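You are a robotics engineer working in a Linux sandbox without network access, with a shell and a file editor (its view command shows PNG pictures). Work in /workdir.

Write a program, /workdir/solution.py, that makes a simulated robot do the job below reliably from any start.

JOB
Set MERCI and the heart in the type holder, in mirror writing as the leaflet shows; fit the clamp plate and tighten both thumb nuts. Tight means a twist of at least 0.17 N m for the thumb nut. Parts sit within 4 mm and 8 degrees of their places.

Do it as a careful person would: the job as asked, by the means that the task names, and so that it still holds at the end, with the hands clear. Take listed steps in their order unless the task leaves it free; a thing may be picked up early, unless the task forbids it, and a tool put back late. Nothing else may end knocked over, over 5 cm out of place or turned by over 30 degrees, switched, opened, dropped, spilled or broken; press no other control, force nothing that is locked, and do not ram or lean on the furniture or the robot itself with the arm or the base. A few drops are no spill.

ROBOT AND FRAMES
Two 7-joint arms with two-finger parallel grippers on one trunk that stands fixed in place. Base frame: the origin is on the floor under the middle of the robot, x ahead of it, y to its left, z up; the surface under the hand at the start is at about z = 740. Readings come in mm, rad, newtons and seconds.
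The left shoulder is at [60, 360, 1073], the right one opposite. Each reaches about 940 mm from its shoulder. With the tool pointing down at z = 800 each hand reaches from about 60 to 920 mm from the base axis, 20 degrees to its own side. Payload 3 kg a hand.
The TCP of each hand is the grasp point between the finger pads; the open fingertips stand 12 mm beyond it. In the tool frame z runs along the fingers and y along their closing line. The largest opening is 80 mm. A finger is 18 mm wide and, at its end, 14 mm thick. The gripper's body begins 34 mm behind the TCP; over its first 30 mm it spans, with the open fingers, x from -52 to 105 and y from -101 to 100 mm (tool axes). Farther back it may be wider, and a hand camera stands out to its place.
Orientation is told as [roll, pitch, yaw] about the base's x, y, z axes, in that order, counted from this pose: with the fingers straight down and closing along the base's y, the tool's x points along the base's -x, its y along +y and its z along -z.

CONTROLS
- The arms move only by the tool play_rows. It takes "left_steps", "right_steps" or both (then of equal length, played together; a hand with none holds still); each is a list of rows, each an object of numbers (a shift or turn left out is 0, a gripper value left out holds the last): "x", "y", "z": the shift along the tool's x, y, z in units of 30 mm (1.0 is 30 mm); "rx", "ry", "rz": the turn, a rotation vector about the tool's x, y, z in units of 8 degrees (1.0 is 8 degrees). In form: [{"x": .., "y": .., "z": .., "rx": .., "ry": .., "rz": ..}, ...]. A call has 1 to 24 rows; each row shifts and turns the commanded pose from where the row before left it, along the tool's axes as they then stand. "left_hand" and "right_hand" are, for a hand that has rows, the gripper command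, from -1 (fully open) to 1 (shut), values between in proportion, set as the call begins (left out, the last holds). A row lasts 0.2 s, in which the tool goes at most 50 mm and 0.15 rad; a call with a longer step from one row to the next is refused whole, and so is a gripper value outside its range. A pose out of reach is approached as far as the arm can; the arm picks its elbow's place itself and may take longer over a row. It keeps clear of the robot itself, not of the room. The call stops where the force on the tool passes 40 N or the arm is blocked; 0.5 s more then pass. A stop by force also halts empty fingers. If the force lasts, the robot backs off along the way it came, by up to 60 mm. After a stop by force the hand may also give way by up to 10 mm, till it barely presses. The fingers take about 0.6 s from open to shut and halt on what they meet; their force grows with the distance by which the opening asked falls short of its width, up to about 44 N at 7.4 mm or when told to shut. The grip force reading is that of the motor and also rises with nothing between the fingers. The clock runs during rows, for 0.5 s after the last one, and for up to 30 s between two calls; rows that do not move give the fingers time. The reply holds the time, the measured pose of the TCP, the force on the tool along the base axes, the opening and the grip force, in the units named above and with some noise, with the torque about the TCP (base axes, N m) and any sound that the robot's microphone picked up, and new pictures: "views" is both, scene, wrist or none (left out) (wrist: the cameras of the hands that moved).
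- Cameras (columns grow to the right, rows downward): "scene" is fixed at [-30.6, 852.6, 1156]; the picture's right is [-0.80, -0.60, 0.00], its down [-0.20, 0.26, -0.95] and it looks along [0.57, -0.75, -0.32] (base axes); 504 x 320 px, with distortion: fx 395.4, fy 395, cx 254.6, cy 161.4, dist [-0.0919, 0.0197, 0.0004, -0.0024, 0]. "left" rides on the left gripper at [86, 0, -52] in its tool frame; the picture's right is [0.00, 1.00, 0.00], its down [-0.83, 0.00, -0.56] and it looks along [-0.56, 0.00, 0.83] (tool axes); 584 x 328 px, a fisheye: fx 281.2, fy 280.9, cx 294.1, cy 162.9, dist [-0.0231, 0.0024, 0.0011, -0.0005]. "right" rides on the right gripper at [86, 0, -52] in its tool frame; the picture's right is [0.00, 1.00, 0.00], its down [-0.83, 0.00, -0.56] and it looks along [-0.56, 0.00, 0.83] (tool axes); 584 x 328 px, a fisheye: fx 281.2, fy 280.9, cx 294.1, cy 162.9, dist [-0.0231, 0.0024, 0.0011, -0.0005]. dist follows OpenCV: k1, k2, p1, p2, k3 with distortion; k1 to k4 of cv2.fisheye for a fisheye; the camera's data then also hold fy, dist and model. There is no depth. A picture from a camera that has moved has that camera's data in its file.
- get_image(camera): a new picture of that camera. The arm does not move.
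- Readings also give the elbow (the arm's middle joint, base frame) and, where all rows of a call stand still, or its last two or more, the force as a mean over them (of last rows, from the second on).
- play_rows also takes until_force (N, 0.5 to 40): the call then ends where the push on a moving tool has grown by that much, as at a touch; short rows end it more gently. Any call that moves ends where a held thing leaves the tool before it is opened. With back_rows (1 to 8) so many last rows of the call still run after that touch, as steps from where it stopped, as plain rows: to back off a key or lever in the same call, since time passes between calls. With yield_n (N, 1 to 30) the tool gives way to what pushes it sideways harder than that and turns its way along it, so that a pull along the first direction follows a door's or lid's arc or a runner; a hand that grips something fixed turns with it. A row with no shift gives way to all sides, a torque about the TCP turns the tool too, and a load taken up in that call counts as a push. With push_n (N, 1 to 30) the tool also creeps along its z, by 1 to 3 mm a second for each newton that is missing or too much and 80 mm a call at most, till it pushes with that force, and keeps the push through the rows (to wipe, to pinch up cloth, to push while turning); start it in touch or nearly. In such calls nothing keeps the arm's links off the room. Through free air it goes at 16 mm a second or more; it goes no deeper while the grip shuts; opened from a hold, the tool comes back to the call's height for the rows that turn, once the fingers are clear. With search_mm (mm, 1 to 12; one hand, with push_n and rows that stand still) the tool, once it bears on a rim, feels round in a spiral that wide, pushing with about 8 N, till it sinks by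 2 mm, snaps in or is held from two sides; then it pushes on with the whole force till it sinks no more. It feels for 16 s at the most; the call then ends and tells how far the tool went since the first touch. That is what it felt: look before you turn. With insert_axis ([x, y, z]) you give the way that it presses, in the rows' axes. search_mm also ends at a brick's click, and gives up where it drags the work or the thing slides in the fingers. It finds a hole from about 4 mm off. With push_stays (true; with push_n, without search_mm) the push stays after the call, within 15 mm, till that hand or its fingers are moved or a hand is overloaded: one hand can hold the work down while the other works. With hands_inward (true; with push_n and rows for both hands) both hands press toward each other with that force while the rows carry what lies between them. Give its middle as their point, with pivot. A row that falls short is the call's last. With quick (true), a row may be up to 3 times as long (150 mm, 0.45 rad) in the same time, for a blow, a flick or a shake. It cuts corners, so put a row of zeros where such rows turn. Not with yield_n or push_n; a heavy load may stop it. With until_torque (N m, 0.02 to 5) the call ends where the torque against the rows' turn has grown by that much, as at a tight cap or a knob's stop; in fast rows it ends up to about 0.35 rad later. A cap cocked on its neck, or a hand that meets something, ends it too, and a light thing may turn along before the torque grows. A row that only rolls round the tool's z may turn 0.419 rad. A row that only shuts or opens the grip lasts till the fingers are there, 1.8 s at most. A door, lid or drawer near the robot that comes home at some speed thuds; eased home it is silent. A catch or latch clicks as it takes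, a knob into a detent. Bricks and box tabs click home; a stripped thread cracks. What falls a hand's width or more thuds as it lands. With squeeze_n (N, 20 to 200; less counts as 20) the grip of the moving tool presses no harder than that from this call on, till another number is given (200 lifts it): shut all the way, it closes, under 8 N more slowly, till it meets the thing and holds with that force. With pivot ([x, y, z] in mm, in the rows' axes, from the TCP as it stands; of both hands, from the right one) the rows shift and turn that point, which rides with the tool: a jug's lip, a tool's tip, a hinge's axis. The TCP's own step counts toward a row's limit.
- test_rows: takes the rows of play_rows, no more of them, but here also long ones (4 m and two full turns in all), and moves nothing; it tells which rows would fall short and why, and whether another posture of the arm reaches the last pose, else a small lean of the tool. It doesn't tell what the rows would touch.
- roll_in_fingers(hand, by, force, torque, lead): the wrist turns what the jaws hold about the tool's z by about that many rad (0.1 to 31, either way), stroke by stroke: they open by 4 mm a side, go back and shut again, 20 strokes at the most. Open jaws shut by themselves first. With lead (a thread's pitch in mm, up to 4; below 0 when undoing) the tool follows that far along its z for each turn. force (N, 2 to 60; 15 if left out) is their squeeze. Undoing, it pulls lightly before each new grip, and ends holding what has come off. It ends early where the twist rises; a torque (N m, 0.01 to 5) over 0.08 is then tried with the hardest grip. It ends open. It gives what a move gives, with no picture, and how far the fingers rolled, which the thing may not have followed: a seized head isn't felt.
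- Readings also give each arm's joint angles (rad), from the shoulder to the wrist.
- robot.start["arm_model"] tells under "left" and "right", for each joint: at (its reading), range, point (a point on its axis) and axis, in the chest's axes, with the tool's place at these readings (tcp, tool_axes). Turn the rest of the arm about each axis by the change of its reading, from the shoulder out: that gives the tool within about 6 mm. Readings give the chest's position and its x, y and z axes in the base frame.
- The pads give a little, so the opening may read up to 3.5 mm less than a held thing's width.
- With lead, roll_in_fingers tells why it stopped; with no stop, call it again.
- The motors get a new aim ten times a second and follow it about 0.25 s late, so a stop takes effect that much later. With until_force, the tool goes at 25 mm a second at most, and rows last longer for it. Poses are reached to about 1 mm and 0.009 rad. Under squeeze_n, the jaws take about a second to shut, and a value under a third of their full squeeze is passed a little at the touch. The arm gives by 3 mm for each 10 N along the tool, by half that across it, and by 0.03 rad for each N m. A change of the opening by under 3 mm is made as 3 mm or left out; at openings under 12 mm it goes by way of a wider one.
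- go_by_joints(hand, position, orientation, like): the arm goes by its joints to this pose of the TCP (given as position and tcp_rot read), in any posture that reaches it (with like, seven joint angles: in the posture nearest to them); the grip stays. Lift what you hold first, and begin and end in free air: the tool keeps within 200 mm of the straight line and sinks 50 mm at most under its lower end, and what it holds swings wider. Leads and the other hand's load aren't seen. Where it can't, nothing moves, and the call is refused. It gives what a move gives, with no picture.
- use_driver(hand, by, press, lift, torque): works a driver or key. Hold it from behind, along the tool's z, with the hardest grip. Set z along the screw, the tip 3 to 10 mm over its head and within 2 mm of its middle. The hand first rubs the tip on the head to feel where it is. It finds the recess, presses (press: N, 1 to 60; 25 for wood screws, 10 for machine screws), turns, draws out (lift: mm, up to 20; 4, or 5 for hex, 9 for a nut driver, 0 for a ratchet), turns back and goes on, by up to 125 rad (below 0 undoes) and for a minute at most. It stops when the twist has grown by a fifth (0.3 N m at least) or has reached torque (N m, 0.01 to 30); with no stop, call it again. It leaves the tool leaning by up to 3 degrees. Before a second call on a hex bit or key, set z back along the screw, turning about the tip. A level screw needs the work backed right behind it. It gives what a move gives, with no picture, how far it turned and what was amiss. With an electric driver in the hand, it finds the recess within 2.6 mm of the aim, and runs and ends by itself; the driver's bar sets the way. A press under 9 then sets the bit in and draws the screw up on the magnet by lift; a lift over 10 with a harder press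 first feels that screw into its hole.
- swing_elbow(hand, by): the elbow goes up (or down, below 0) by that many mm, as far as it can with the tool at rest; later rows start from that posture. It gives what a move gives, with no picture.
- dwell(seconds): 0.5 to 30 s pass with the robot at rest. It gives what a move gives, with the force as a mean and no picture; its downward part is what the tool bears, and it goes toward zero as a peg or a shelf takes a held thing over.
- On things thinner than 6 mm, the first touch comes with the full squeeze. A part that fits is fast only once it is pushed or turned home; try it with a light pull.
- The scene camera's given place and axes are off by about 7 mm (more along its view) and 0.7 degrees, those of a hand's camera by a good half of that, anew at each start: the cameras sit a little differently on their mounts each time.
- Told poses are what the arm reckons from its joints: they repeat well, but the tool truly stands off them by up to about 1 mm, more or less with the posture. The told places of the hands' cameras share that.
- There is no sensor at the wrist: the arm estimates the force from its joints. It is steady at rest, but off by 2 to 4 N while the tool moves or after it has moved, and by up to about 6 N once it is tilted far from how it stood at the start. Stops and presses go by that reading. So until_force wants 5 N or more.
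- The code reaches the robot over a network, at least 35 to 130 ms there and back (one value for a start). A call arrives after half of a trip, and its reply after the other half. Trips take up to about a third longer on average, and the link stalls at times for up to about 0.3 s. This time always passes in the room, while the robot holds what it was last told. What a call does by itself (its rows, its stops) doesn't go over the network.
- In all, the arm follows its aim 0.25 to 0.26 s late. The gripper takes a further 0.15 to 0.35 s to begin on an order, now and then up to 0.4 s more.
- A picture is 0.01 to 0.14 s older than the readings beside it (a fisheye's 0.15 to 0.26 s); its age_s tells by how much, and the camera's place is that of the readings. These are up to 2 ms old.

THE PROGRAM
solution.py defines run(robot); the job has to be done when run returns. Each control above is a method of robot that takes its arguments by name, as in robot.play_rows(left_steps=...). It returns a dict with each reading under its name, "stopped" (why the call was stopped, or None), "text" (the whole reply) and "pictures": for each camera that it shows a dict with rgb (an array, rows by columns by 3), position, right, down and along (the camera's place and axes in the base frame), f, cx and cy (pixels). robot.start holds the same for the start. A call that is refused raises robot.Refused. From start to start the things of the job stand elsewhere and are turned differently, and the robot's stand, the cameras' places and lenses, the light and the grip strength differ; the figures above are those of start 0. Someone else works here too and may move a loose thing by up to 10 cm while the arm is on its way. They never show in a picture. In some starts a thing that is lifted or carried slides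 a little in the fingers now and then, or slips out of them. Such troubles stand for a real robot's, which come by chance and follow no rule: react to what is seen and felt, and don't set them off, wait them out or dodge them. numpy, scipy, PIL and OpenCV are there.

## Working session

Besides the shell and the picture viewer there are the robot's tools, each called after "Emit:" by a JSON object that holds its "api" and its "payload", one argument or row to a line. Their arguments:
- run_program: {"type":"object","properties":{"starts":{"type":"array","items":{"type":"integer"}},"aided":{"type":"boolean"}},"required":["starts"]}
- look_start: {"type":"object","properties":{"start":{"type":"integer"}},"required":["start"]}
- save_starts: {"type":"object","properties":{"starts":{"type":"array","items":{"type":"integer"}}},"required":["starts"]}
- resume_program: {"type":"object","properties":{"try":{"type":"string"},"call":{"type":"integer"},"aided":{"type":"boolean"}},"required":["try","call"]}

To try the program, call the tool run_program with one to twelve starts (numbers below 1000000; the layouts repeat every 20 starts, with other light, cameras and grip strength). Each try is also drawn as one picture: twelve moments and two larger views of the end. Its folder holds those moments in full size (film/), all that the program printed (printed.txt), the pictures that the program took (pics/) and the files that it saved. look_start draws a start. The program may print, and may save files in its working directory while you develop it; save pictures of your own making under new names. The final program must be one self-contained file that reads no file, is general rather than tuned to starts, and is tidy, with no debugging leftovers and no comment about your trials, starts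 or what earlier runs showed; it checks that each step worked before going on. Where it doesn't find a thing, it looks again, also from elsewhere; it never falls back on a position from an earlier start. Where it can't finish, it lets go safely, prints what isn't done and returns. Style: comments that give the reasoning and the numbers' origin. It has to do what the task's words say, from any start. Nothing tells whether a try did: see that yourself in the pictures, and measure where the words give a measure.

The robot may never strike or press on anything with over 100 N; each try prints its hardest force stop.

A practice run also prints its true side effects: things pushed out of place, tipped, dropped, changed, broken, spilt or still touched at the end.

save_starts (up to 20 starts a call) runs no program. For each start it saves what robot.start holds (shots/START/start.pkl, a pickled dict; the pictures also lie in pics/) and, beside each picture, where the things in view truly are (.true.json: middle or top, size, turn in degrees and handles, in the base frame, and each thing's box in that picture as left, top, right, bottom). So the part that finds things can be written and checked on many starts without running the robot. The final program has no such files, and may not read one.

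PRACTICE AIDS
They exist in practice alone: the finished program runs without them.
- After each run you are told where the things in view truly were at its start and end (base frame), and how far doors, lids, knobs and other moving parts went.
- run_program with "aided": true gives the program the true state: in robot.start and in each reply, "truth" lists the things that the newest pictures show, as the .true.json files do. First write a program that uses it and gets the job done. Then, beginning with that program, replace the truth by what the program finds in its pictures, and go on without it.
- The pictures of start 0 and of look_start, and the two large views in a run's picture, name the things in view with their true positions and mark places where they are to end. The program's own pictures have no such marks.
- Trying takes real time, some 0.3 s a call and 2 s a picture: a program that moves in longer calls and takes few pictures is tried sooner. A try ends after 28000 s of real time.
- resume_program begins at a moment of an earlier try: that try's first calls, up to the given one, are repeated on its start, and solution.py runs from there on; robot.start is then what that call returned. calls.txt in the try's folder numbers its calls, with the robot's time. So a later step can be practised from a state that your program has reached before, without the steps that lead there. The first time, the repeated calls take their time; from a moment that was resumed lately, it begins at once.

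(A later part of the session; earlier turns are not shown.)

View /workdir/pics/m1.png

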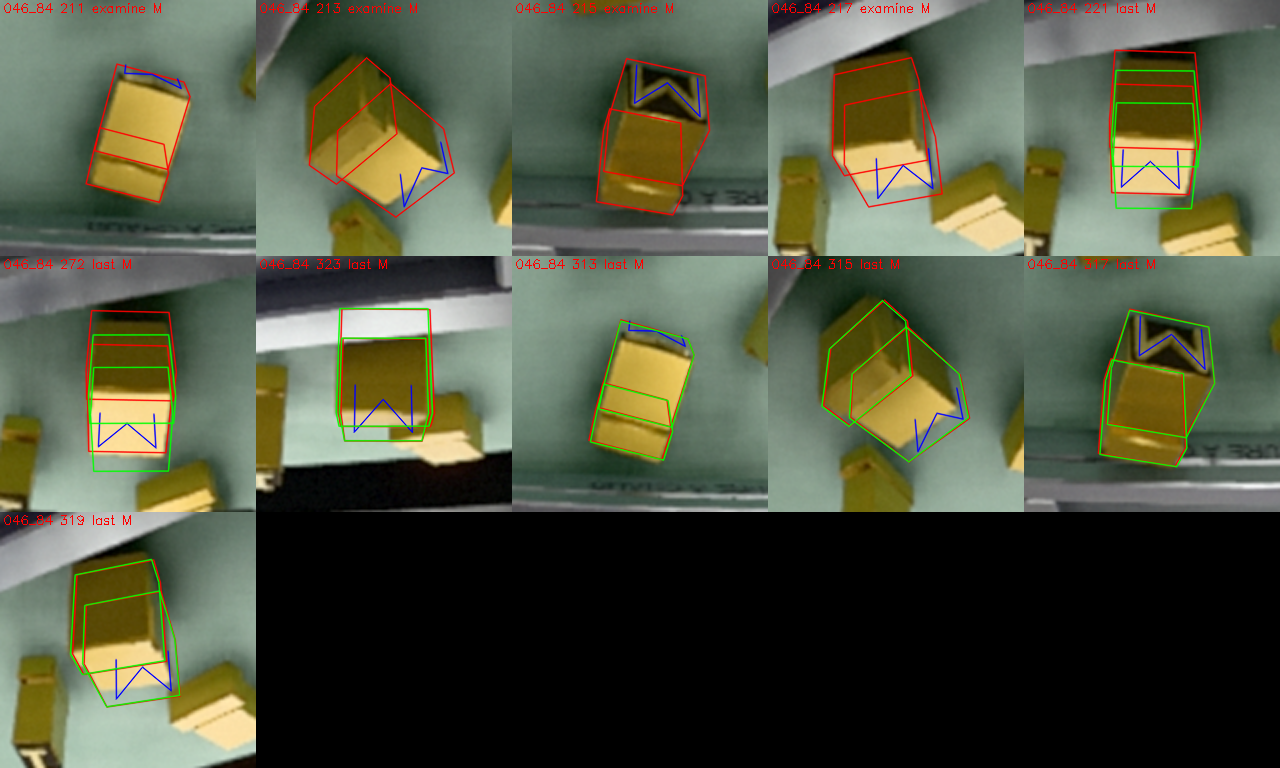

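```bash
cd /workdir && sed -i 's/^DROP_RATE, MAX_DROPS, DROP_SEED = .*/DROP_RATE, MAX_DROPS, DROP_SEED = 0.25, 2, 5/; s/^MAX_TROUBLES = .*/MAX_TROUBLES = 30/' src/debug.py && ./build.sh && cat src/20_camera.py src/25_fit.py
```

```text
2354 solution.py


# ----------------------------------------------------------------------------- cameras and pictures

def ramp(values, low, high):
    """0 at low, 1 at high and straight in between."""
    return np.clip((values - low) / (high - low), 0, 1)


def sample(image, pixels):
    """Bilinear look-up for an array of pixel positions."""
    flat = pixels.reshape(-1, pixels.shape[-2], 2).astype(np.float32)
    values = cv2.remap(image, flat, None, cv2.INTER_LINEAR, borderMode=cv2.BORDER_REPLICATE)
    return values.reshape(pixels.shape[:-1] + image.shape[2:])


class Eye:
    """A hand's fisheye camera. Its told mount is several mm off and is corrected by calibrate()."""

    def __init__(self, tool, picture):
        camera = np.eye(4)
        axes = np.array([picture[name] for name in ("right", "down", "along")]).T
        camera[:3, :3] = Rotation.from_matrix(axes).as_matrix()
        camera[:3, 3] = picture["position"]
        self.told = inverse(tool) @ camera
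        self.mount = self.told.copy()
        self.focal = np.array([picture["f"], picture["fy"]])
        self.centre = np.array([picture["cx"], picture["cy"]])
        self.dist = list(picture["dist"])
        self.size = np.array(picture["rgb"].shape[1::-1])

    def stretch(self, angle):
        k, square = self.dist, angle * angle
        return 1 + square * (k[0] + square * (k[1] + square * (k[2] + square * k[3])))

    def pixels(self, points):
        """Where points given in the camera's axes show."""
        off_axis = np.hypot(points[..., 0], points[..., 1]) + 1e-9
        angle = np.arctan2(off_axis, points[..., 2])
        return points[..., :2] * (angle * self.stretch(angle) / off_axis)[..., None] * self.focal + self.centre

    def rays(self, pixels):
        flat = (pixels - self.centre) / self.focal
        angle = radius = np.linalg.norm(flat, axis=-1, keepdims=True) + 1e-9
        for _ in range(4):
            angle = radius / self.stretch(angle)
        return np.concatenate([flat * np.sin(angle) / radius, np.cos(angle)], -1)

    def shows(self, pixels):
        # The corners of the picture are black beyond about 295 px from its centre.
        inside = ((pixels > 2) & (pixels < self.size - 3)).all(-1)
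        return inside & (np.linalg.norm(pixels - self.centre, axis=-1) < 285)


def recent(method):
    """A property that is stored for the views used last only, since those of all views would fill the memory."""
    return property(lru_cache(14)(method))


class View:
    """One picture with the pose that it was taken from.

    Exposure and colour cast differ between cameras, so colours are told relative to the green table,
    which fills a third or more of every picture: red and blue are the logs of those channels over green,
    light is the log of the brightness. In these terms steel and paper are at red 0.2, blue 0.05 to 0.12,
    the pale boards at 0.3, -0.1, brass at 0.2 to 0.5, below -0.6, and the handle at 0.5, -0.9.
    """

    def __init__(self, eye, tool, gap, picture):
        self.eye, self.tool, self.gap, self.rgb = eye, tool, gap, picture["rgb"]
        self.in_front = [box.at(tool, 1.0) for box in finger_boxes(gap)]
        light, red, blue = self.logs()
        green = (red < -0.08) & (blue > -0.45) & (blue < 0.1) & (light > np.log(60))
        if green.mean() < 0.02:
            green = light > 0
        self.neutral = [np.median(values[green]) for values in (light, red, blue)]
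        self.level = float(np.median(self.rgb[..., 1][green])) + 1

    def logs(self):
        red, green, blue = cv2.split(np.log(cv2.GaussianBlur(self.rgb.astype(np.float32), (0, 0), 0.7) + 10))
        return green, red - green, blue - green

    @property
    def camera(self):
        return self.tool @ self.eye.mount

    @property
    def origin(self):
        return self.camera[:3, 3]

    def project(self, points):
        return self.eye.pixels(apply(inverse(self.camera), points))

    def sees(self, points, others=()):
        """Which points lie in the picture, hidden neither by the hand nor by other boxes."""
        seen = self.eye.shows(self.project(points))
        for box in self.in_front + list(others):
            seen &= ~box.hides(self.origin, points)
        return seen

    @recent
    def tones(self):
        """Brightness and two colour differences. They are linear in the picture, so blur moves no edge."""
        mix = np.array([[0.3, 0.6, 0.1], [2, -2, 0], [0, -1, 1]], np.float32)
        return cv2.GaussianBlur(self.rgb.astype(np.float32), (0, 0), 0.6) @ mix.T / self.level

    @recent
    def looks(self):
        """How much each pixel looks like each material, from 0 to 1."""
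        light, red, blue = (values - neutral for values, neutral in zip(self.logs(), self.neutral))
        dark = ramp(light, -0.7, -1.1)
        table = ramp(red, 0.12, 0.05) * ramp(blue, -0.5, -0.3) * ramp(light, -1.5, -1.2)
        # Brass, and the cream of the letters at blue -0.3. In shadow the boards come near that, too.
        yellow = ramp(blue + 0.3 * ramp(light, -0.1, -1.1), -0.15, -0.22) * (1 - table)
        part = np.maximum(yellow, dark ** 2 * (1 - table))
        wood = ramp(red, 0.2, 0.26) * ramp(blue, 0.02, -0.03) * (1 - part)
        grey = ramp(red, 0.06, 0.12) * ramp(blue, -0.08, -0.01)
        return {"dark": dark, "table": table, "yellow": yellow, "part": part, "wood": wood, "grey": grey,
                "other": (1 - table) * (1 - wood),
                "paper": grey * ramp(blue, 0.24, 0.17) * ramp(light, -0.9, -0.6),
                "brown": ramp(blue, -0.3, -0.5) * ramp(red, 0.3, 0.4)}


# ----------------------------------------------------------------------------- fitting shapes to pictures

def rectangle(half_x, half_y, z):
    """Corners, anticlockwise from above."""
    return [(x * half_x, y * half_y, z) for x, y in ((-1, -1), (1, -1), (1, 1), (-1, 1), (-1, -1))]


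def circle(radius, z, x=0.0):
    angles = np.linspace(0, 2 * np.pi, 17)
    return np.c_[x + radius * np.cos(angles), radius * np.sin(angles), np.full(17, z)]


class Shape:
    """A rigid thing: the boxes that it fills and the lines on it that show as edges.

    With dark, the thing is black and lies to the left of each line as the camera sees it. Its outline is
    that of the hulls: convex bodies given by their corners, the boxes unless told otherwise.
    """

    def __init__(self, boxes, lines=(), spacing=3.0, dark=False, hulls=None):
        self.boxes, self.dark = boxes, dark
        self.hulls = np.array(hulls or [box.corners() for box in boxes])
        points, tangents = [], []
        for line in lines:
            line = np.array(line, float)
            for a, b in zip(line, line[1:]):
                count = max(1, round(np.linalg.norm(b - a) / spacing))
                points += [a + (b - a) * (i + 0.5) / count for i in range(count)]
                tangents += [unit(b - a)] * count
        self.points, self.tangents = np.array(points), np.array(tangents)

    @cached_property
    def middle(self):
        return (self.hulls.min((0, 1)) + self.hulls.max((0, 1))) / 2

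    def at(self, pose, grown=0.0):
        return [box.at(pose, grown) for box in self.boxes]

    def moved(self, pose):
        """Its boxes and edges in another frame."""
        other = copy.copy(self)
        other.boxes = self.at(pose)
        other.points, other.tangents = apply(pose, self.points), self.tangents @ pose[:3, :3].T
        return other


class Edges:
    """The edges found in one view near those of a shape, and how they would move with it and with the camera."""

    def __init__(self, shape, pose, view, reach, hiding=(), on_hand=False):
        world = apply(pose, shape.points)
        seen = view.eye.shows(view.project(world)) if on_hand else view.sees(world, hiding)
        if shape.dark:
            # Between two black faces no edge shows, so the thing must not lie behind the edge either.
            for box in shape.at(pose, -0.2):
                seen &= ~box.hides(view.origin, 2 * world - view.origin)
        self.count = int(seen.sum())
        to_camera = inverse(view.camera) @ pose
        local, turn = shape.points[seen], to_camera[:3, :3]
        points = apply(to_camera, local)
        pixels = view.eye.pixels(points)
        slopes = (view.eye.pixels(points[:, None] + 0.01 * np.eye(3)) - pixels[:, None]) / 0.01
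        along = unit(np.einsum("nk,nkd->nd", shape.tangents[seen] @ turn.T, slopes))
        right = np.c_[-along[:, 1], along[:, 0]]
        pull = np.einsum("nkd,nd->nk", slopes, right)
        self.by_pose = np.c_[pull @ turn, np.cross(local, pull @ turn)]
        self.by_mount = -np.c_[pull, np.cross(points, pull)]
        self.offsets, self.weights = np.zeros(self.count), np.zeros(self.count)
        if self.count:
            self.search(view, pixels, along, right, reach, shape.dark)

    def search(self, view, pixels, along, right, reach, dark):
        steps = np.arange(-reach - 1.5, reach + 1.6, 0.5)
        across = pixels[:, None] + steps[:, None] * right[:, None]
        tones = np.mean([sample(view.tones, across + side * along[:, None]) for side in (-1, 0, 1)], 0)
        change = tones[:, 4:] - tones[:, :-4]
        strength = np.maximum(change[..., 0], 0) if dark else np.linalg.norm(change, axis=-1)
        before, middle, after = strength[:, :-2], strength[:, 1:-1], strength[:, 2:]
        steps = steps[3:-3]
        crests = middle * (middle > before) * (middle >= after)
        # Of two edges the nearer one wins, unless the other is far stronger.
        rows, best = np.arange(self.count), np.argmax(np.sqrt(crests) * (1 - 0.5 * (steps / reach) ** 2), 1)
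        before, middle, after = before[rows, best], middle[rows, best], after[rows, best]
        self.offsets = steps[best] + 0.25 * np.clip((after - before) / (2 * middle - before - after + 1e-9), -1, 1)
        self.weights = ramp(crests[rows, best], 0.03, 0.15)

    def robust(self, scale):
        return self.weights / (1 + (self.offsets / scale) ** 2) ** 2


def solve(terms, deviation, leeway):
    """One Gauss-Newton step for (rows, edges, scale) terms, drawn to a prior of the given leeway."""
    normal, side = np.diag(1 / leeway ** 2), -deviation / leeway ** 2
    for rows, edges, scale in terms:
        # Neighbouring edge points err together, so each counts as if it were a whole pixel off.
        weighted = rows.T * edges.robust(scale)
        normal, side = normal + weighted @ rows, side + weighted @ edges.offsets
    return np.linalg.solve(normal, side)


def step_between(a, b):
    step = inverse(a) @ b
    return np.r_[step[:3, 3], Rotation.from_matrix(step[:3, :3]).as_rotvec()]


# How far a pose may move along and about its own axes (mm, rad).
ON_LEVEL = np.array([20, 20, 1e-3, 1e-5, 1e-5, 0.3])
ANYHOW = np.array([10, 10, 10, 0.3, 0.3, 0.3])


def agreement(found):
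    """The share of a shape's edge points at which an edge shows."""
    agreeing = sum(np.sum((edges.weights > 0.3) & (np.abs(edges.offsets) < 1.3)) for edges in found)
    return agreeing / max(20, sum(edges.count for edges in found))


def align(shapes, pose, views, leeway, reaches=(4, 3, 2, 2), others=()):
    """Move some shapes together till their edges lie on those in the views. Also tells what share of them does."""
    first = pose
    for reach in reaches:
        for _ in range(2):
            hiding = list(others) + [box for shape in shapes for box in shape.at(pose, -0.2)]
            found = [Edges(shape, pose, view, reach, hiding) for shape in shapes for view in views]
            pose = pose @ nudge(solve([(e.by_pose, e, 0.6 * reach) for e in found], step_between(first, pose), leeway))
    return pose, agreement(found)


CELL = 3.0


def grid(x, y, z):
    """Points CELL apart over a rectangle; rows run along x."""
    return np.stack(np.broadcast_arrays(np.arange(*x, CELL)[None], np.arange(*y, CELL)[:, None], float(z)), -1)


def chart(views, points, material):
    """A map of where the views show a material, from 1 (all do) to -1 (none does). Steep views count most."""
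    total, weights = 0, 1e-4
    for view in views:
        weight = view.sees(points) * unit(view.origin - points)[..., 2] ** 4
        total, weights = total + weight * (2 * sample(view.looks[material], view.project(points)) - 1), weights + weight
    return (total / weights).astype(np.float32)


def peaks(score, least, spacing):
    """Indices of the local maxima of a map that reach a least value, the highest first."""
    tops = (score == cv2.dilate(score, np.ones((2 * int(spacing / CELL) + 1,) * 2))) & (score > least)
    return sorted(zip(*np.nonzero(tops)), key=lambda index: -score[index])


def match(views, points, pattern, yaws):
    """Places (score, pose) where a flat pattern fits, the best first.

    The pattern lists, for each material, rectangles (x0, x1, y0, y1) that should show it and ones that
    should not. A score of 1 means that all do so.
    """
    charts = {material: chart(views, points, material) for material in pattern}
    radius = max(np.hypot(max(-r[0], r[1]), max(-r[2], r[3])) for both in pattern.values() for rs in both for r in rs)
    radius -= radius % CELL
    around = grid((-radius, radius + 1), (-radius, radius + 1), 0)
    best, best_yaw = np.full(points.shape[:2], -1.0), np.zeros(points.shape[:2])
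    for yaw in yaws:
        x, y, _ = np.moveaxis(apply(frame(yaw=-yaw), around), -1, 0)
        score = 0
        for material, both in pattern.items():
            masks = [np.any([(x >= r[0]) & (x < r[1]) & (y >= r[2]) & (y < r[3]) for r in rs], 0) for rs in both]
            kernel = np.float32((masks[0] / masks[0].sum() - masks[1] / masks[1].sum()) / (2 * len(pattern)))
            score = score + cv2.filter2D(charts[material], -1, kernel, borderType=cv2.BORDER_CONSTANT)
        best_yaw[score > best] = yaw
        best = np.maximum(best, score)
    return [(best[at], frame((*points[at][:2], TABLE), best_yaw[at])) for at in peaks(best, 0.25, 60)]
```

```bash
cd /workdir && cat src/60_grips.py; cat build.sh; cat dev/lint.py; df -h /workdir | tail -1
```

```text
# ----------------------------------------------------------------------------- grips

# The fingers open this much wider than a thing, since its place is known to about 1 mm; less where it is cramped.
PLAY, LEAST_PLAY = 9.0, 5.0
# How far the plate may be rolled about its length in a grip on its upper bar.
BAR_ROLLS = (0, 20, 40, 60)


@cache
def sides(kind):
    """The pairs of faces to hold a thing by: (a frame between them, their half sizes along x and z, their distance).

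    The first two are the front and the back, for either way round of the hand.
    """
    if kind == "nut":
        return [(frame((0, 0, NUT_HEIGHT / 2)), 4, NUT_HEIGHT / 2, 2 * NUT_RADIUS)]
    if kind == "plate":
        # With one finger in its window, the plate can also be held by a bar, even by the bar's edges, or by an end.
        sections = [(0, 0, 40.0)] + [(15, roll, 10.0) for roll in BAR_ROLLS]
        return [(frame((0, y, PLATE_THICKNESS / 2), roll=-roll) @ frame(yaw=yaw), 4, height / 2, width)
                for y, roll, breadth in sections for yaw in (0, 180)
                for _, width, height in [np.abs(frame(roll=roll)[:3, :3]) @ (0, breadth, PLATE_THICKNESS)]] \
            + [(frame((66.25, 0, PLATE_THICKNESS / 2), yaw), 10, PLATE_THICKNESS / 2, 35.5) for yaw in (90, 270)]
    half = WIDTHS[kind] / 2
    return [(frame((0, 0, (FOOT + FACE) / 2), yaw), half, (FACE - FOOT) / 2, 18.0) for yaw in (0, 180)] \
        + [(frame((0, 0, FACE / 2), yaw), 9, FACE / 2, 2 * half) for yaw in (90, 270)] \
        + [(frame((0, 0, LETTER_TOP / 2), roll=roll), half, 7, LETTER_TOP) for roll in (90, -90)]


@cache
def grip_places(kind, side, pitch, flush):
    """Where on a thing the TCP may be for one of its sides and a pitch of the tool, and each place's cost.

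    By its front and back a stamp is held clear of its foot. With flush, the fingers also stay behind its
    +x side, so that it can go right up to the stamp before it.
    """
    middle, half_x, half_z, _ = sides(kind)[side]
    by_end = kind == "plate" and middle[0, 3] > 0
    keep_off = int(by_end) * [(0, y, z) for y in (-20, -8.5, 8.5, 20) for z in (0, PLATE_THICKNESS)]
    if kind in WIDTHS and side < 2:
        keep_off = [(x, 0, FOOT + 2) for x in np.linspace(-half_x, half_x, 15)]
        keep_off += flush * [(half_x - 1.5, 0, z) for z in np.arange(FOOT, LETTER_TOP + 1)]
    keep_off = apply(inverse(middle), np.reshape(keep_off, (-1, 3)))
    places = np.array([(x, 0, z) for x in np.arange(-20, 20.1, 0.5) for z in np.arange(-22, 22.1, 0.5)])
    axes = (frame(pitch=pitch) @ FINGERS_DOWN)[:3, :3]

    def under_finger(points, length):
        x, _, z = np.moveaxis((points @ axes)[None] - (places @ axes)[:, None], -1, 0)
        return (np.abs(x) < 9) & (z < FINGERTIP) & (z > FINGERTIP - length)

    ticks = np.linspace(-0.9, 0.9, 10)
    face = np.array([(half_x * u, 0, half_z * v) for u in ticks for v in ticks])
    area = under_finger(face, 18).mean(1) * 4 * half_x * half_z
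    # 150 mm2 of pad hold any of the things safely; then the middle is best, and high is better than low.
    cost = 3 * ramp(area, 150, 0) + 0.03 * np.abs(places[:, 0]) - 0.002 * places[:, 2]
    good = (area > 22) & ~under_finger(keep_off, 46).any(1)
    places, cost = places[good], cost[good]
    if kind == "plate" and not (flush or by_end):
        # The pads can bear its weight far off its middle, too; the window ends sooner.
        shifts = (0, -30, 30, -60, 60)[:5 if side < 2 else 3]
        places = np.vstack([places + (shift, 0, 0) for shift in shifts])
        cost = np.hstack([cost + abs(shift) / 50 for shift in shifts])
    order = np.argsort(cost)
    return apply(middle, places[order]), cost[order]


def scattered(places, usable, count, spacing):
    """The indices of the first few usable places that lie some way apart."""
    chosen = []
    while usable.any() and len(chosen) < count:
        chosen.append(np.argmax(usable))
        usable = usable & (np.linalg.norm(places - places[chosen[-1]], axis=1) > spacing)
    return chosen


def grips(part, goal, fine, cramped):
    """Ways to hold a part as it lies and as it is to end: (cost, the part's pose, the tool's pose in its frame, width).

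    Fine grips are those for the holder: fingers in front of and behind the row, and nearly upright.
    For a cramped part more places on it are tried.
    """
    kind = part.kind
    count = len(sides(kind)[:2] if fine or kind == "plate" and not cramped else sides(kind))
    pitches = (0, -10, 10, -20, 20) if fine else range(-40, 41, 10) if kind == "plate" else range(-180, 180, 4)
    # A nut is the same at every turn, the plate and the I are after half a turn.
    spins = [frame(yaw=yaw) for yaw in range(0, 360, {"nut": 15, "plate": 180, "I": 180}.get(kind, 360))]
    goal_level = Part(kind, goal).bottom
    # The fingertips go down to what the part rests on, or else to a board or the holder's rim beside it.
    levels = (part.bottom, BOARD, max(part.bottom, TABLE + RIM + 1))
    for spin, side, pitch in itertools.product(spins, range(count), pitches):
        middle, _, _, width = sides(kind)[side]
        pose, turn = part.pose @ spin, frame(-middle[:3, 3]) @ middle @ frame(pitch=pitch) @ FINGERS_DOWN
        here, there = (pose @ turn)[2, :3], (goal @ turn)[2, :3]
        # Leaning by over 53 degrees the wrist would touch the table, and far sooner about x, where the hand is wide.
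        if max(here[2], there[2]) > -0.6 or abs(here[1]) > 0.55 or abs(there[1]) > 0.2:
            continue
        places, costs = grip_places(kind, side, pitch, fine)
        fingers = np.vstack([box.corners() for box in finger_boxes(width + PLAY)])

        def room(at, up, level):
            lowest = min((fingers @ up).min() - 1, (HAND_POINTS @ up).min() - 5)
            return apply(at, places)[:, 2] + lowest >= level - 0.01

        ending = room(goal, there, goal_level)
        tries, spacing = 6 if cramped else 1, 25 if kind == "plate" else 4
        chosen = {i for level in levels for i in scattered(places, ending & room(pose, here, level), tries, spacing)}
        for index in chosen:
            lean = np.degrees(np.arccos(-np.array([here[2], there[2]]).clip(-1, 1)))
            yield costs[index] + lean @ (0.02, 0.06 if fine else 0.02), pose, frame(places[index]) @ turn, width


class Plan:
    """How an arm takes a part (in a pose alike to its own) and where it puts it."""

    def __init__(self, arm, part, pose, grip, width, opening, pick, goal, place):
        self.arm, self.part, self.pose, self.grip, self.width, self.opening = arm, part, pose, grip, width, opening
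        self.pick, self.goal, self.place = pick, goal, place


def approach(way, points):
    """Where the open hand starts down to a waypoint, along its pads' plane."""
    closing = tool_frame(way)[:3, 1]
    along = UP - closing[2] * closing
    return way + np.r_[along / along[2] * max(30, lifted(way, points, 1)[2] - way[2]), 0, 0, 0]


def best_plan(bench, part, goals, efforts, fine=False, cramped=False):
    """The cheapest way to move a part to one of some goals, which differ by shift and yaw only, or None.

    efforts gives, for each arm, a function that tells what it costs to start at a waypoint. Round a cramped
    part the fingers may brush its neighbours, which give way at a few N.
    """
    if not goals:
        return None
    # A plan may cost up to 30, so two bumps at a place rule out going as deep there, unless nothing else helps.
    play, margin, leaflet_margin, per_bump = (LEAST_PLAY, -1.0, 4.0, 2) if cramped else (PLAY, 1.5, 14.0, 15)
    things = bench.obstacles(part, 0.0, leaflet_margin)[1:]

    def risk(arm, way, points, views, least):
        top = approach(way, points)
        gap = arm.clearance([way, (way + top) / 2, top], things, points, least)
        if gap < least or arm.strain(top) > 2 or arm.clearance([way], bench.fixtures[:1], HAND_POINTS) < 2 \
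                or arm.clearance([top], bench.obstacles(part), points) < 0:
            return np.inf
        hand = apply(tool_frame(way), points)
        bumps = sum(np.hypot(*(way[:2] - bump[:2])) < 40 and hand[:, 2].min() < bump[2] for bump in bench.bumps)
        # The things on the other work places are lower than 33 mm.
        low = hand[(hand[:, 2] < TABLE + 33) & (HEAD.at(bench.holder).distance(hand) > 30)]
        return 0.4 * max(0, 4 - gap) + 2 * max(0, 0.4 - gap) + 0.1 * doubtful(views, low) + per_bump * bumps

    picks = [(cost + effort(way), arm, pose, grip, width, way)
             for cost, pose, grip, width in grips(part, goals[0], fine, cramped)
             for arm, effort in efforts.items() for way in arm.ways_for(pose @ grip)]
    best, least, ends = None, 30.0, {}
    for cost, arm, pose, grip, width, pick in sorted(picks, key=lambda entry: entry[0]):
        if cost >= least:
            break
        points = hand_points(width + play)
        cost += risk(arm, pick, points, part.views, margin)
        if cost >= least:
            continue
        key = arm, grip.tobytes()
        if key not in ends:
            ends[key] = [(2 * arm.strain(way) + 0.005 * rank, goal, way)
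                         for rank, goal in enumerate(goals) for way in arm.ways_for(goal @ grip)]
        for more, goal, place in sorted(((c + abs(way[3] - pick[3]) / 400, goal, way) for c, goal, way in ends[key]),
                                        key=lambda entry: entry[0]):
            if cost + more < least:
                total = cost + more + risk(arm, place, points, bench.views, 0.4)
                if total < least:
                    best, least = Plan(arm, part, pose, grip, width, width + play, pick, goal, place), total
    return best
#!/bin/bash
# build.sh [final]: concatenates the sources; the final build leaves the logging lines out
cd /workdir
if [ "$1" = final ]; then cat src/[0-9]*.py | grep -v -E '^\s*(log|keep)\(' > solution.py
else cat src/[0-9]*.py src/debug.py "$@" > solution.py; fi
python3 -m py_compile solution.py && wc -l solution.py
import ast,re,collections
src=open('/workdir/solution.py').read(); tree=ast.parse(src)
loads=collections.Counter(); stores=collections.Counter()
for n in ast.walk(tree):
    if isinstance(n,ast.Name): (loads if isinstance(n.ctx,ast.Load) else stores)[n.id]+=1
    elif isinstance(n,ast.Attribute): (loads if isinstance(n.ctx,ast.Load) else stores)[n.attr]+=1
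    elif isinstance(n,(ast.FunctionDef,ast.ClassDef)): stores[n.name]+=1
    elif isinstance(n,ast.alias): stores[n.asname or n.name]+=1
print('unused:',[k for k in stores if not loads[k] and not k.startswith('_')])
for f in ast.walk(tree):
    if isinstance(f,ast.FunctionDef):
        names=[n for n in ast.walk(f) if isinstance(n,ast.Name)]
        l={n.id for n in names if isinstance(n.ctx,ast.Load)}
        u=[n.id for n in names if isinstance(n.ctx,ast.Store) and n.id not in l and n.id!='_']+[a.arg for a in f.args.args if a.arg not in l and a.arg!='self']
        if u: print(f.name,'unused local',u)
import builtins
known=set(stores)|set(dir(builtins))|{a.arg for f in ast.walk(tree) if isinstance(f,(ast.FunctionDef,ast.Lambda)) for a in f.args.args+([f.args.kwarg] if f.args.kwarg else [])}|{h.name for h in ast.walk(tree) if isinstance(h,ast.ExceptHandler)}
print('undefined:',{n.id for n in ast.walk(tree) if isinstance(n,ast.Name) and n.id not in known})
for i,l in enumerate(src.split('\n'),1):
    if len(l)>120: print(i,len(l),l)
/dev/vda        252G  7.3G   74G   9% /
```

Emit:
{"api": "run_program", "payload": {
  "starts": [99,100,101,102,103,104,105],
  "aided": true
}}

```text
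start 99: the program ran to its end; ended at 1857 s after 779 calls; force stops 0; side effects: none; picture: runs/048_start99/film.png
truly, at the start (base frame, mm): type holder middle [482.0, 58.0, 757.0], turned 89.0 degrees; heart stamp middle [400.0, 311.0, 754.0], turned 46.0 degrees; letter i stamp middle [378.0, 177.0, 754.0], turned -158.0 degrees; letter c stamp middle [383.0, 231.0, 754.0], turned 2.0 degrees; letter r stamp middle [360.0, 67.0, 754.0], turned -106.0 degrees; letter e stamp middle [712.0, 242.0, 754.0], turned -43.0 degrees; letter m stamp middle [504.0, 355.0, 760.0], turned 160.0 degrees; clamp plate middle [575.0, -212.0, 756.0], turned -90.0 degrees; thumb nut middle [632.0, 21.0, 746.0], turned -150.0 degrees; thumb nut middle [354.0, -97.0, 746.0], turned -36.0 degrees; leaflet middle [806.0, -15.0, 873.0], turned -96.0 degrees; letter a stamp middle [463.0, 310.0, 760.0], turned -91.0 degrees; letter l stamp middle [524.0, 257.0, 760.0], turned -91.0 degrees; type board middle [494.0, 283.0, 743.0], turned -91.0 degrees; clamp rest middle [545.0, -212.0, 747.0], turned -90.0 degrees; small flower middle [417.0, 593.0, 758.0], turned -56.0 degrees
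truly, at the end (base frame, mm): type holder middle [484.0, 63.0, 757.0], turned 89.0 degrees; heart stamp middle [534.0, 26.0, 766.0], turned 89.0 degrees; letter i stamp middle [534.0, 42.0, 766.0], turned -91.0 degrees; letter c stamp middle [534.0, 56.0, 766.0], turned 89.0 degrees; letter r stamp middle [534.0, 70.0, 766.0], turned 89.0 degrees; letter e stamp middle [535.0, 84.0, 766.0], turned 89.0 degrees; letter m stamp middle [535.0, 99.0, 766.0], turned 89.0 degrees; clamp plate middle [534.0, 62.0, 762.0], turned -91.0 degrees; thumb nut middle [536.0, 130.0, 770.0], turned 65.0 degrees; thumb nut middle [533.0, -6.0, 770.0], turned -38.0 degrees; small flower middle [417.0, 659.0, 758.0], turned -73.0 degrees; small flower middle [417.0, 725.0, 758.0], turned -90.0 degrees; small flower middle [417.0, 593.0, 758.0], turned -56.0 degrees; keychain bar middle [515.0, -770.0, 814.0], turned -90.0 degrees; new bead middle [478.0, -641.0, 757.0], turned -90.0 degrees; small flower middle [484.0, 692.0, 758.0], turned -39.0 degrees
Trying to set the stamp M: the left arm was stopped in row 3 (left hand): the held thing left the tool; the commanded pose is now the measured one.
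Trying to set the stamp M: the right arm was injected drop.
Trying to set the stamp I: the right arm was stopped in row 6 (right hand): the held thing left the tool; the commanded pose is now the measured one.
Trying to put thumb nut 2 on its stud: the left arm was stopped in row 6 (left hand): the held thing left the tool; the commanded pose is now the measured one.
Done: the type is set and clamped.

start 100: the program ran to its end; ended at 1786 s after 742 calls; force stops 0; side effects: none; picture: runs/048_start100/film.png
truly, at the start (base frame, mm): type holder middle [425.0, 50.0, 757.0], turned 175.0 degrees; heart stamp middle [608.0, 388.0, 754.0], turned -32.0 degrees; letter i stamp middle [516.0, 157.0, 745.0], turned 161.0 degrees; letter c stamp middle [373.0, 367.0, 748.0], turned -144.0 degrees; letter r stamp middle [326.0, 371.0, 754.0], turned 9.0 degrees; letter e stamp middle [569.0, 151.0, 754.0], turned 7.0 degrees; letter m stamp middle [357.0, 241.0, 754.0], turned -110.0 degrees; clamp plate middle [399.0, -195.0, 756.0], turned -93.0 degrees; thumb nut middle [465.0, -220.0, 746.0], turned -122.0 degrees; thumb nut middle [560.0, 4.0, 746.0], turned -81.0 degrees; leaflet middle [715.0, 33.0, 873.0], turned -85.0 degrees; clamp rest middle [369.0, -193.0, 747.0], turned -93.0 degrees; letter a stamp middle [424.0, 311.0, 760.0], turned -90.0 degrees; small flower middle [434.0, 627.0, 758.0], turned -22.0 degrees; small flower middle [367.0, 593.0, 758.0], turned -56.0 degrees; letter l stamp middle [486.0, 259.0, 760.0], turned -90.0 degrees
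truly, at the end (base frame, mm): type holder middle [422.0, 50.0, 757.0], turned 175.0 degrees; heart stamp middle [462.0, 97.0, 766.0], turned 175.0 degrees; letter i stamp middle [446.0, 99.0, 766.0], turned 175.0 degrees; letter c stamp middle [433.0, 100.0, 766.0], turned 175.0 degrees; letter r stamp middle [418.0, 101.0, 766.0], turned 175.0 degrees; letter e stamp middle [405.0, 102.0, 766.0], turned 175.0 degrees; letter m stamp middle [389.0, 104.0, 766.0], turned 175.0 degrees; clamp plate middle [426.0, 100.0, 762.0], turned -5.0 degrees; thumb nut middle [359.0, 107.0, 770.0], turned 99.0 degrees; thumb nut middle [494.0, 95.0, 770.0], turned -100.0 degrees; small flower middle [367.0, 659.0, 758.0], turned -73.0 degrees; small flower middle [367.0, 725.0, 758.0], turned -90.0 degrees; keychain bar middle [465.0, -770.0, 814.0], turned -90.0 degrees; small flower middle [367.0, 593.0, 758.0], turned -56.0 degrees; new bead middle [428.0, -641.0, 757.0], turned -90.0 degrees; small flower middle [434.0, 692.0, 758.0], turned -39.0 degrees
Trying to put thumb nut 1 on its stud: the left arm was injected drop.
Trying to put thumb nut 2 on its stud: the right arm was injected drop.
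Done: the type is set and clamped.

start 101: the program ran to its end; ended at 2554 s after 1409 calls; force stops 0; side effects: wj type r on the floor; picture: runs/048_start101/film.png
truly, at the start (base frame, mm): type holder middle [544.0, -11.0, 757.0], turned 10.0 degrees; heart stamp middle [465.0, 426.0, 754.0], turned -38.0 degrees; letter i stamp middle [383.0, 284.0, 754.0], turned -177.0 degrees; letter c stamp middle [352.0, 106.0, 754.0], turned 37.0 degrees; letter r stamp middle [714.0, 151.0, 754.0], turned -150.0 degrees; letter e stamp middle [400.0, 152.0, 754.0], turned -31.0 degrees; letter m stamp middle [687.0, 282.0, 754.0], turned 74.0 degrees; clamp plate middle [595.0, -258.0, 756.0], turned -77.0 degrees; thumb nut middle [408.0, -134.0, 746.0], turned -173.0 degrees; thumb nut middle [408.0, -244.0, 746.0], turned -163.0 degrees; letter a stamp middle [474.0, 261.0, 760.0], turned -90.0 degrees; letter l stamp middle [536.0, 209.0, 760.0], turned -90.0 degrees; type board middle [505.0, 235.0, 743.0], turned -90.0 degrees; leaflet middle [785.0, -104.0, 873.0], turned -82.0 degrees; clamp rest middle [566.0, -265.0, 747.0], turned -77.0 degrees; small flower middle [418.0, 543.0, 758.0], turned -56.0 degrees
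truly, at the end (base frame, mm): type holder middle [544.0, -11.0, 757.0], turned 10.0 degrees; heart stamp middle [465.0, 426.0, 754.0], turned -38.0 degrees; letter i stamp middle [383.0, 284.0, 754.0], turned -177.0 degrees; letter c stamp middle [352.0, 106.0, 754.0], turned 37.0 degrees; letter r stamp middle [269.0, -811.0, 7.0], turned -44.0 degrees; letter e stamp middle [575.0, -57.0, 766.0], turned 11.0 degrees; letter m stamp middle [590.0, -53.0, 766.0], turned 10.0 degrees; clamp plate middle [595.0, -258.0, 756.0], turned -77.0 degrees; thumb nut middle [408.0, -134.0, 746.0], turned -173.0 degrees; thumb nut middle [408.0, -244.0, 746.0], turned -163.0 degrees; small flower middle [417.0, 675.0, 758.0], turned -90.0 degrees; small flower middle [417.0, 609.0, 758.0], turned -73.0 degrees; new bead middle [478.0, -691.0, 757.0], turned -90.0 degrees; end knob middle [478.0, -637.0, 755.0], turned -90.0 degrees; small flower middle [418.0, 543.0, 758.0], turned -56.0 degrees; small peg board middle [450.0, 610.0, 750.0], turned -90.0 degrees
Trying to set the stamp E: the fingers met something on their way to the E.
Trying to set the stamp R: the left arm was stopped in row 4 (left hand): the held thing left the tool; the commanded pose is now the measured one.
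Trying to set the stamp R: the fingers did not get the L.
Trying to set the stamp R: the left arm was injected drop.
Trying to set the stamp R: the L has slid in the fingers.
Trying to set the stamp R: the R has slid in the fingers.
Trying to set the stamp R: the left arm was injected drop.
Trying to set the stamp R: the right arm was stopped in row 6 (right hand): the held thing left the tool; the commanded pose is now the measured one.
Trying to set the stamp R: not all stamps and nuts were found.
Trying to set the stamp R: not all stamps and nuts were found.
Trying to set the stamp R: not all stamps and nuts were found.
Trying to set the stamp R: not all stamps and nuts were found.
Trying to set the stamp R: not all stamps and nuts were found.
Trying to set the stamp R: not all stamps and nuts were found.
Trying to set the stamp R: not all stamps and nuts were found.
Not done: set the stamp R; set the stamp C; set the stamp I; set the stamp heart; fit the clamp plate; put thumb nut 1 on its stud; put thumb nut 2 on its stud; tighten thumb nut 1; tighten thumb nut 2.

start 102: the program ran to its end; ended at 2063 s after 923 calls; force stops 0; side effects: none; picture: runs/048_start102/film.png
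truly, at the start (base frame, mm): type holder middle [589.0, -143.0, 757.0], turned -173.0 degrees; heart stamp middle [467.0, 122.0, 754.0], turned -144.0 degrees; letter i stamp middle [649.0, 94.0, 760.0], turned 76.0 degrees; letter c stamp middle [658.0, 11.0, 760.0], turned -149.0 degrees; letter r stamp middle [498.0, 52.0, 754.0], turned 101.0 degrees; letter e stamp middle [719.0, 6.0, 754.0], turned 48.0 degrees; letter m stamp middle [594.0, 264.0, 754.0], turned 9.0 degrees; clamp plate middle [596.0, -409.0, 756.0], turned -73.0 degrees; thumb nut middle [743.0, -392.0, 746.0], turned 124.0 degrees; thumb nut middle [658.0, -272.0, 746.0], turned -179.0 degrees; clamp rest middle [568.0, -418.0, 747.0], turned -73.0 degrees; letter a stamp middle [574.0, 111.0, 760.0], turned -90.0 degrees; letter l stamp middle [636.0, 59.0, 760.0], turned -90.0 degrees; type board middle [605.0, 85.0, 743.0], turned -90.0 degrees; small flower middle [584.0, 426.0, 758.0], turned -22.0 degrees; small flower middle [518.0, 393.0, 758.0], turned -56.0 degrees
truly, at the end (base frame, mm): type holder middle [585.0, -145.0, 757.0], turned -173.0 degrees; heart stamp middle [614.0, -90.0, 766.0], turned -173.0 degrees; letter i stamp middle [598.0, -93.0, 766.0], turned -173.0 degrees; letter c stamp middle [585.0, -94.0, 766.0], turned -173.0 degrees; letter r stamp middle [571.0, -96.0, 766.0], turned -173.0 degrees; letter e stamp middle [557.0, -98.0, 766.0], turned -173.0 degrees; letter m stamp middle [542.0, -100.0, 766.0], turned -173.0 degrees; clamp plate middle [579.0, -95.0, 762.0], turned 7.0 degrees; thumb nut middle [646.0, -87.0, 770.0], turned 91.0 degrees; thumb nut middle [511.0, -103.0, 770.0], turned 64.0 degrees; small flower middle [517.0, 525.0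, 758.0], turned -90.0 degrees; small bead middle [578.0, -679.0, 754.0], turned -90.0 degrees; small bead middle [578.0, -733.0, 754.0], turned -90.0 degrees
Trying to set the stamp I: the left arm was stopped in row 8 (left hand): the held thing left the tool; the commanded pose is now the measured one.
Trying to set the stamp I: the L is not where it was.
Trying to set the stamp I: no hand can take the L.
Trying to set the stamp I: the fingers met something on their way to the L.
Trying to set the stamp I: the right arm was injected drop.
Trying to set the stamp I: the left arm was injected drop.
Trying to set the stamp I: the I does not sit right.
Done: the type is set and clamped.

start 103: the program ran to its end; ended at 1917 s after 809 calls; force stops 0; side effects: none; picture: runs/048_start103/film.png
truly, at the start (base frame, mm): type holder middle [477.0, -137.0, 757.0], turned -95.0 degrees; heart stamp middle [259.0, 64.0, 754.0], turned 110.0 degrees; letter i stamp middle [492.0, 74.0, 754.0], turned 69.0 degrees; letter c stamp middle [498.0, 34.0, 754.0], turned 109.0 degrees; letter r stamp middle [420.0, 146.0, 760.0], turned 124.0 degrees; letter e stamp middle [414.0, 263.0, 754.0], turned 143.0 degrees; letter m stamp middle [525.0, 153.0, 754.0], turned 59.0 degrees; clamp plate middle [443.0, -375.0, 756.0], turned -62.0 degrees; thumb nut middle [353.0, -39.0, 746.0], turned 102.0 degrees; thumb nut middle [289.0, -84.0, 746.0], turned -166.0 degrees; leaflet middle [688.0, -85.0, 873.0], turned -94.0 degrees; twine reel middle [810.0, 250.0, 770.0], turned -20.0 degrees; twine reel middle [820.0, 370.0, 770.0], turned -60.0 degrees; letter l stamp middle [423.0, 84.0, 760.0], turned -90.0 degrees; type board middle [391.0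, 110.0, 743.0], turned -90.0 degrees; letter a stamp middle [360.0, 135.0, 760.0], turned -90.0 degrees
truly, at the end (base frame, mm): type holder middle [477.0, -141.0, 757.0], turned -94.0 degrees; heart stamp middle [430.0, -100.0, 766.0], turned -94.0 degrees; letter i stamp middle [429.0, -116.0, 766.0], turned 86.0 degrees; letter c stamp middle [428.0, -129.0, 766.0], turned -94.0 degrees; letter r stamp middle [426.0, -145.0, 766.0], turned -95.0 degrees; letter e stamp middle [425.0, -158.0, 766.0], turned -95.0 degrees; letter m stamp middle [424.0, -174.0, 766.0], turned -95.0 degrees; clamp plate middle [427.0, -136.0, 762.0], turned 85.0 degrees; thumb nut middle [421.0, -205.0, 770.0], turned -12.0 degrees; thumb nut middle [432.0, -69.0, 770.0], turned 180.0 degrees; small bead middle [378.0, -683.0, 754.0], turned -90.0 degrees; small bead middle [378.0, -629.0, 754.0], turned -90.0 degrees; end knob middle [378.0, -737.0, 755.0], turned -90.0 degrees; small flower middle [317.0, 575.0, 758.0], turned -90.0 degrees; small bead middle [432.0, -683.0, 754.0], turned -90.0 degrees; cracked bead middle [432.0, -737.0, 757.0], turned -90.0 degrees
Trying to set the stamp M: the left arm was injected drop.
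Trying to set the stamp E: the right arm was injected drop.
Trying to set the stamp E: not all stamps and nuts were found.
Done: the type is set and clamped.

start 104: the program ran to its end; ended at 1886 s after 800 calls; force stops 0; side effects: none; picture: runs/048_start104/film.png
truly, at the start (base frame, mm): type holder middle [463.0, 32.0, 757.0], turned -92.0 degrees; heart stamp middle [563.0, 159.0, 754.0], turned -125.0 degrees; letter i stamp middle [338.0, 53.0, 754.0], turned -115.0 degrees; letter c stamp middle [325.0, 255.0, 754.0], turned 89.0 degrees; letter r stamp middle [319.0, 191.0, 754.0], turned 171.0 degrees; letter e stamp middle [340.0, 10.0, 754.0], turned 136.0 degrees; letter m stamp middle [357.0, 432.0, 754.0], turned -18.0 degrees; clamp plate middle [386.0, -217.0, 756.0], turned -92.0 degrees; thumb nut middle [301.0, -133.0, 751.0], turned -47.0 degrees; thumb nut middle [495.0, -157.0, 746.0], turned -166.0 degrees; leaflet middle [752.0, -21.0, 873.0], turned -96.0 degrees; letter a stamp middle [424.0, 311.0, 760.0], turned -90.0 degrees; letter l stamp middle [486.0, 259.0, 760.0], turned -90.0 degrees; type board middle [455.0, 285.0, 743.0], turned -90.0 degrees; small flower middle [367.0, 593.0, 758.0], turned -56.0 degrees; small flower middle [434.0, 627.0, 758.0], turned -22.0 degrees
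truly, at the end (base frame, mm): type holder middle [463.0, 30.0, 757.0], turned -93.0 degrees; heart stamp middle [415.0, 68.0, 766.0], turned -93.0 degrees; letter i stamp middle [414.0, 52.0, 766.0], turned -93.0 degrees; letter c stamp middle [413.0, 39.0, 766.0], turned -93.0 degrees; letter r stamp middle [412.0, 24.0, 766.0], turned -93.0 degrees; letter e stamp middle [412.0, 11.0, 766.0], turned -93.0 degrees; letter m stamp middle [411.0, -5.0, 766.0], turned -93.0 degrees; clamp plate middle [413.0, 33.0, 762.0], turned -93.0 degrees; thumb nut middle [409.0, -35.0, 770.0], turned -159.0 degrees; thumb nut middle [416.0, 101.0, 770.0], turned 165.0 degrees; keychain bar middle [465.0, -770.0, 814.0], turned -90.0 degrees; new bead middle [428.0, -641.0, 757.0], turned -90.0 degrees; end knob middle [428.0, -587.0, 755.0], turned -90.0 degrees; large bead middle [482.0, -641.0, 757.0], turned -90.0 degrees; cracked bead middle [482.0, -587.0, 757.0], turned -90.0 degrees; small bead middle [428.0, -533.0, 754.0], turned -90.0 degrees
Trying to set the stamp M: the left arm was injected drop.
Trying to set the stamp E: the left arm was injected drop.
Trying to set the stamp R: the right arm was stopped in row 4 (right hand): the held thing left the tool; the commanded pose is now the measured one.
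Trying to put thumb nut 1 on its stud: the right arm was stopped in row 4 (right hand): the held thing left the tool; the commanded pose is now the measured one.
Done: the type is set and clamped.

start 105: the program ran to its end; ended at 1996 s after 766 calls; force stops 0; side effects: none; picture: runs/048_start105/film.png
truly, at the start (base frame, mm): type holder middle [637.0, -139.0, 757.0], turned -3.0 degrees; heart stamp middle [603.0, 193.0, 760.0], turned -64.0 degrees; letter i stamp middle [618.0, 246.0, 754.0], turned 142.0 degrees; letter c stamp middle [790.0, 149.0, 754.0], turned 145.0 degrees; letter r stamp middle [511.0, -88.0, 754.0], turned 77.0 degrees; letter e stamp middle [654.0, 3.0, 757.0], turned -107.0 degrees; letter m stamp middle [480.0, 188.0, 754.0], turned -56.0 degrees; clamp plate middle [706.0, -389.0, 756.0], turned -105.0 degrees; thumb nut middle [544.0, -260.0, 746.0], turned 38.0 degrees; thumb nut middle [621.0, -449.0, 751.0], turned -80.0 degrees; letter a stamp middle [551.0, 115.0, 760.0], turned -91.0 degrees; clamp rest middle [677.0, -382.0, 747.0], turned -105.0 degrees; small flower middle [517.0, 393.0, 758.0], turned -56.0 degrees; type board middle [582.0, 88.0, 743.0], turned -91.0 degrees; letter l stamp middle [613.0, 62.0, 760.0], turned -91.0 degrees; small flower middle [584.0, 427.0, 758.0], turned -22.0 degrees
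truly, at the end (base frame, mm): type holder middle [641.0, -142.0, 757.0], turned -4.0 degrees; heart stamp middle [602.0, -190.0, 766.0], turned -4.0 degrees; letter i stamp middle [618.0, -191.0, 766.0], turned 176.0 degrees; letter c stamp middle [631.0, -192.0, 766.0], turned -4.0 degrees; letter r stamp middle [646.0, -193.0, 766.0], turned -4.0 degrees; letter e stamp middle [659.0, -194.0, 766.0], turned -4.0 degrees; letter m stamp middle [675.0, -195.0, 766.0], turned -4.0 degrees; clamp plate middle [639.0, -192.0, 762.0], turned 176.0 degrees; thumb nut middle [570.0, -188.0, 770.0], turned 26.0 degrees; thumb nut middle [706.0, -198.0, 770.0], turned 165.0 degrees; small flower middle [517.0, 525.0, 758.0], turned -90.0 degrees; small bead middle [578.0, -679.0, 754.0], turned -90.0 degrees; small bead middle [578.0, -733.0, 754.0], turned -90.0 degrees
Trying to set the stamp R: the right arm was injected drop.
Trying to set the stamp R: the left arm was injected drop.
Done: the type is set and clamped.
```

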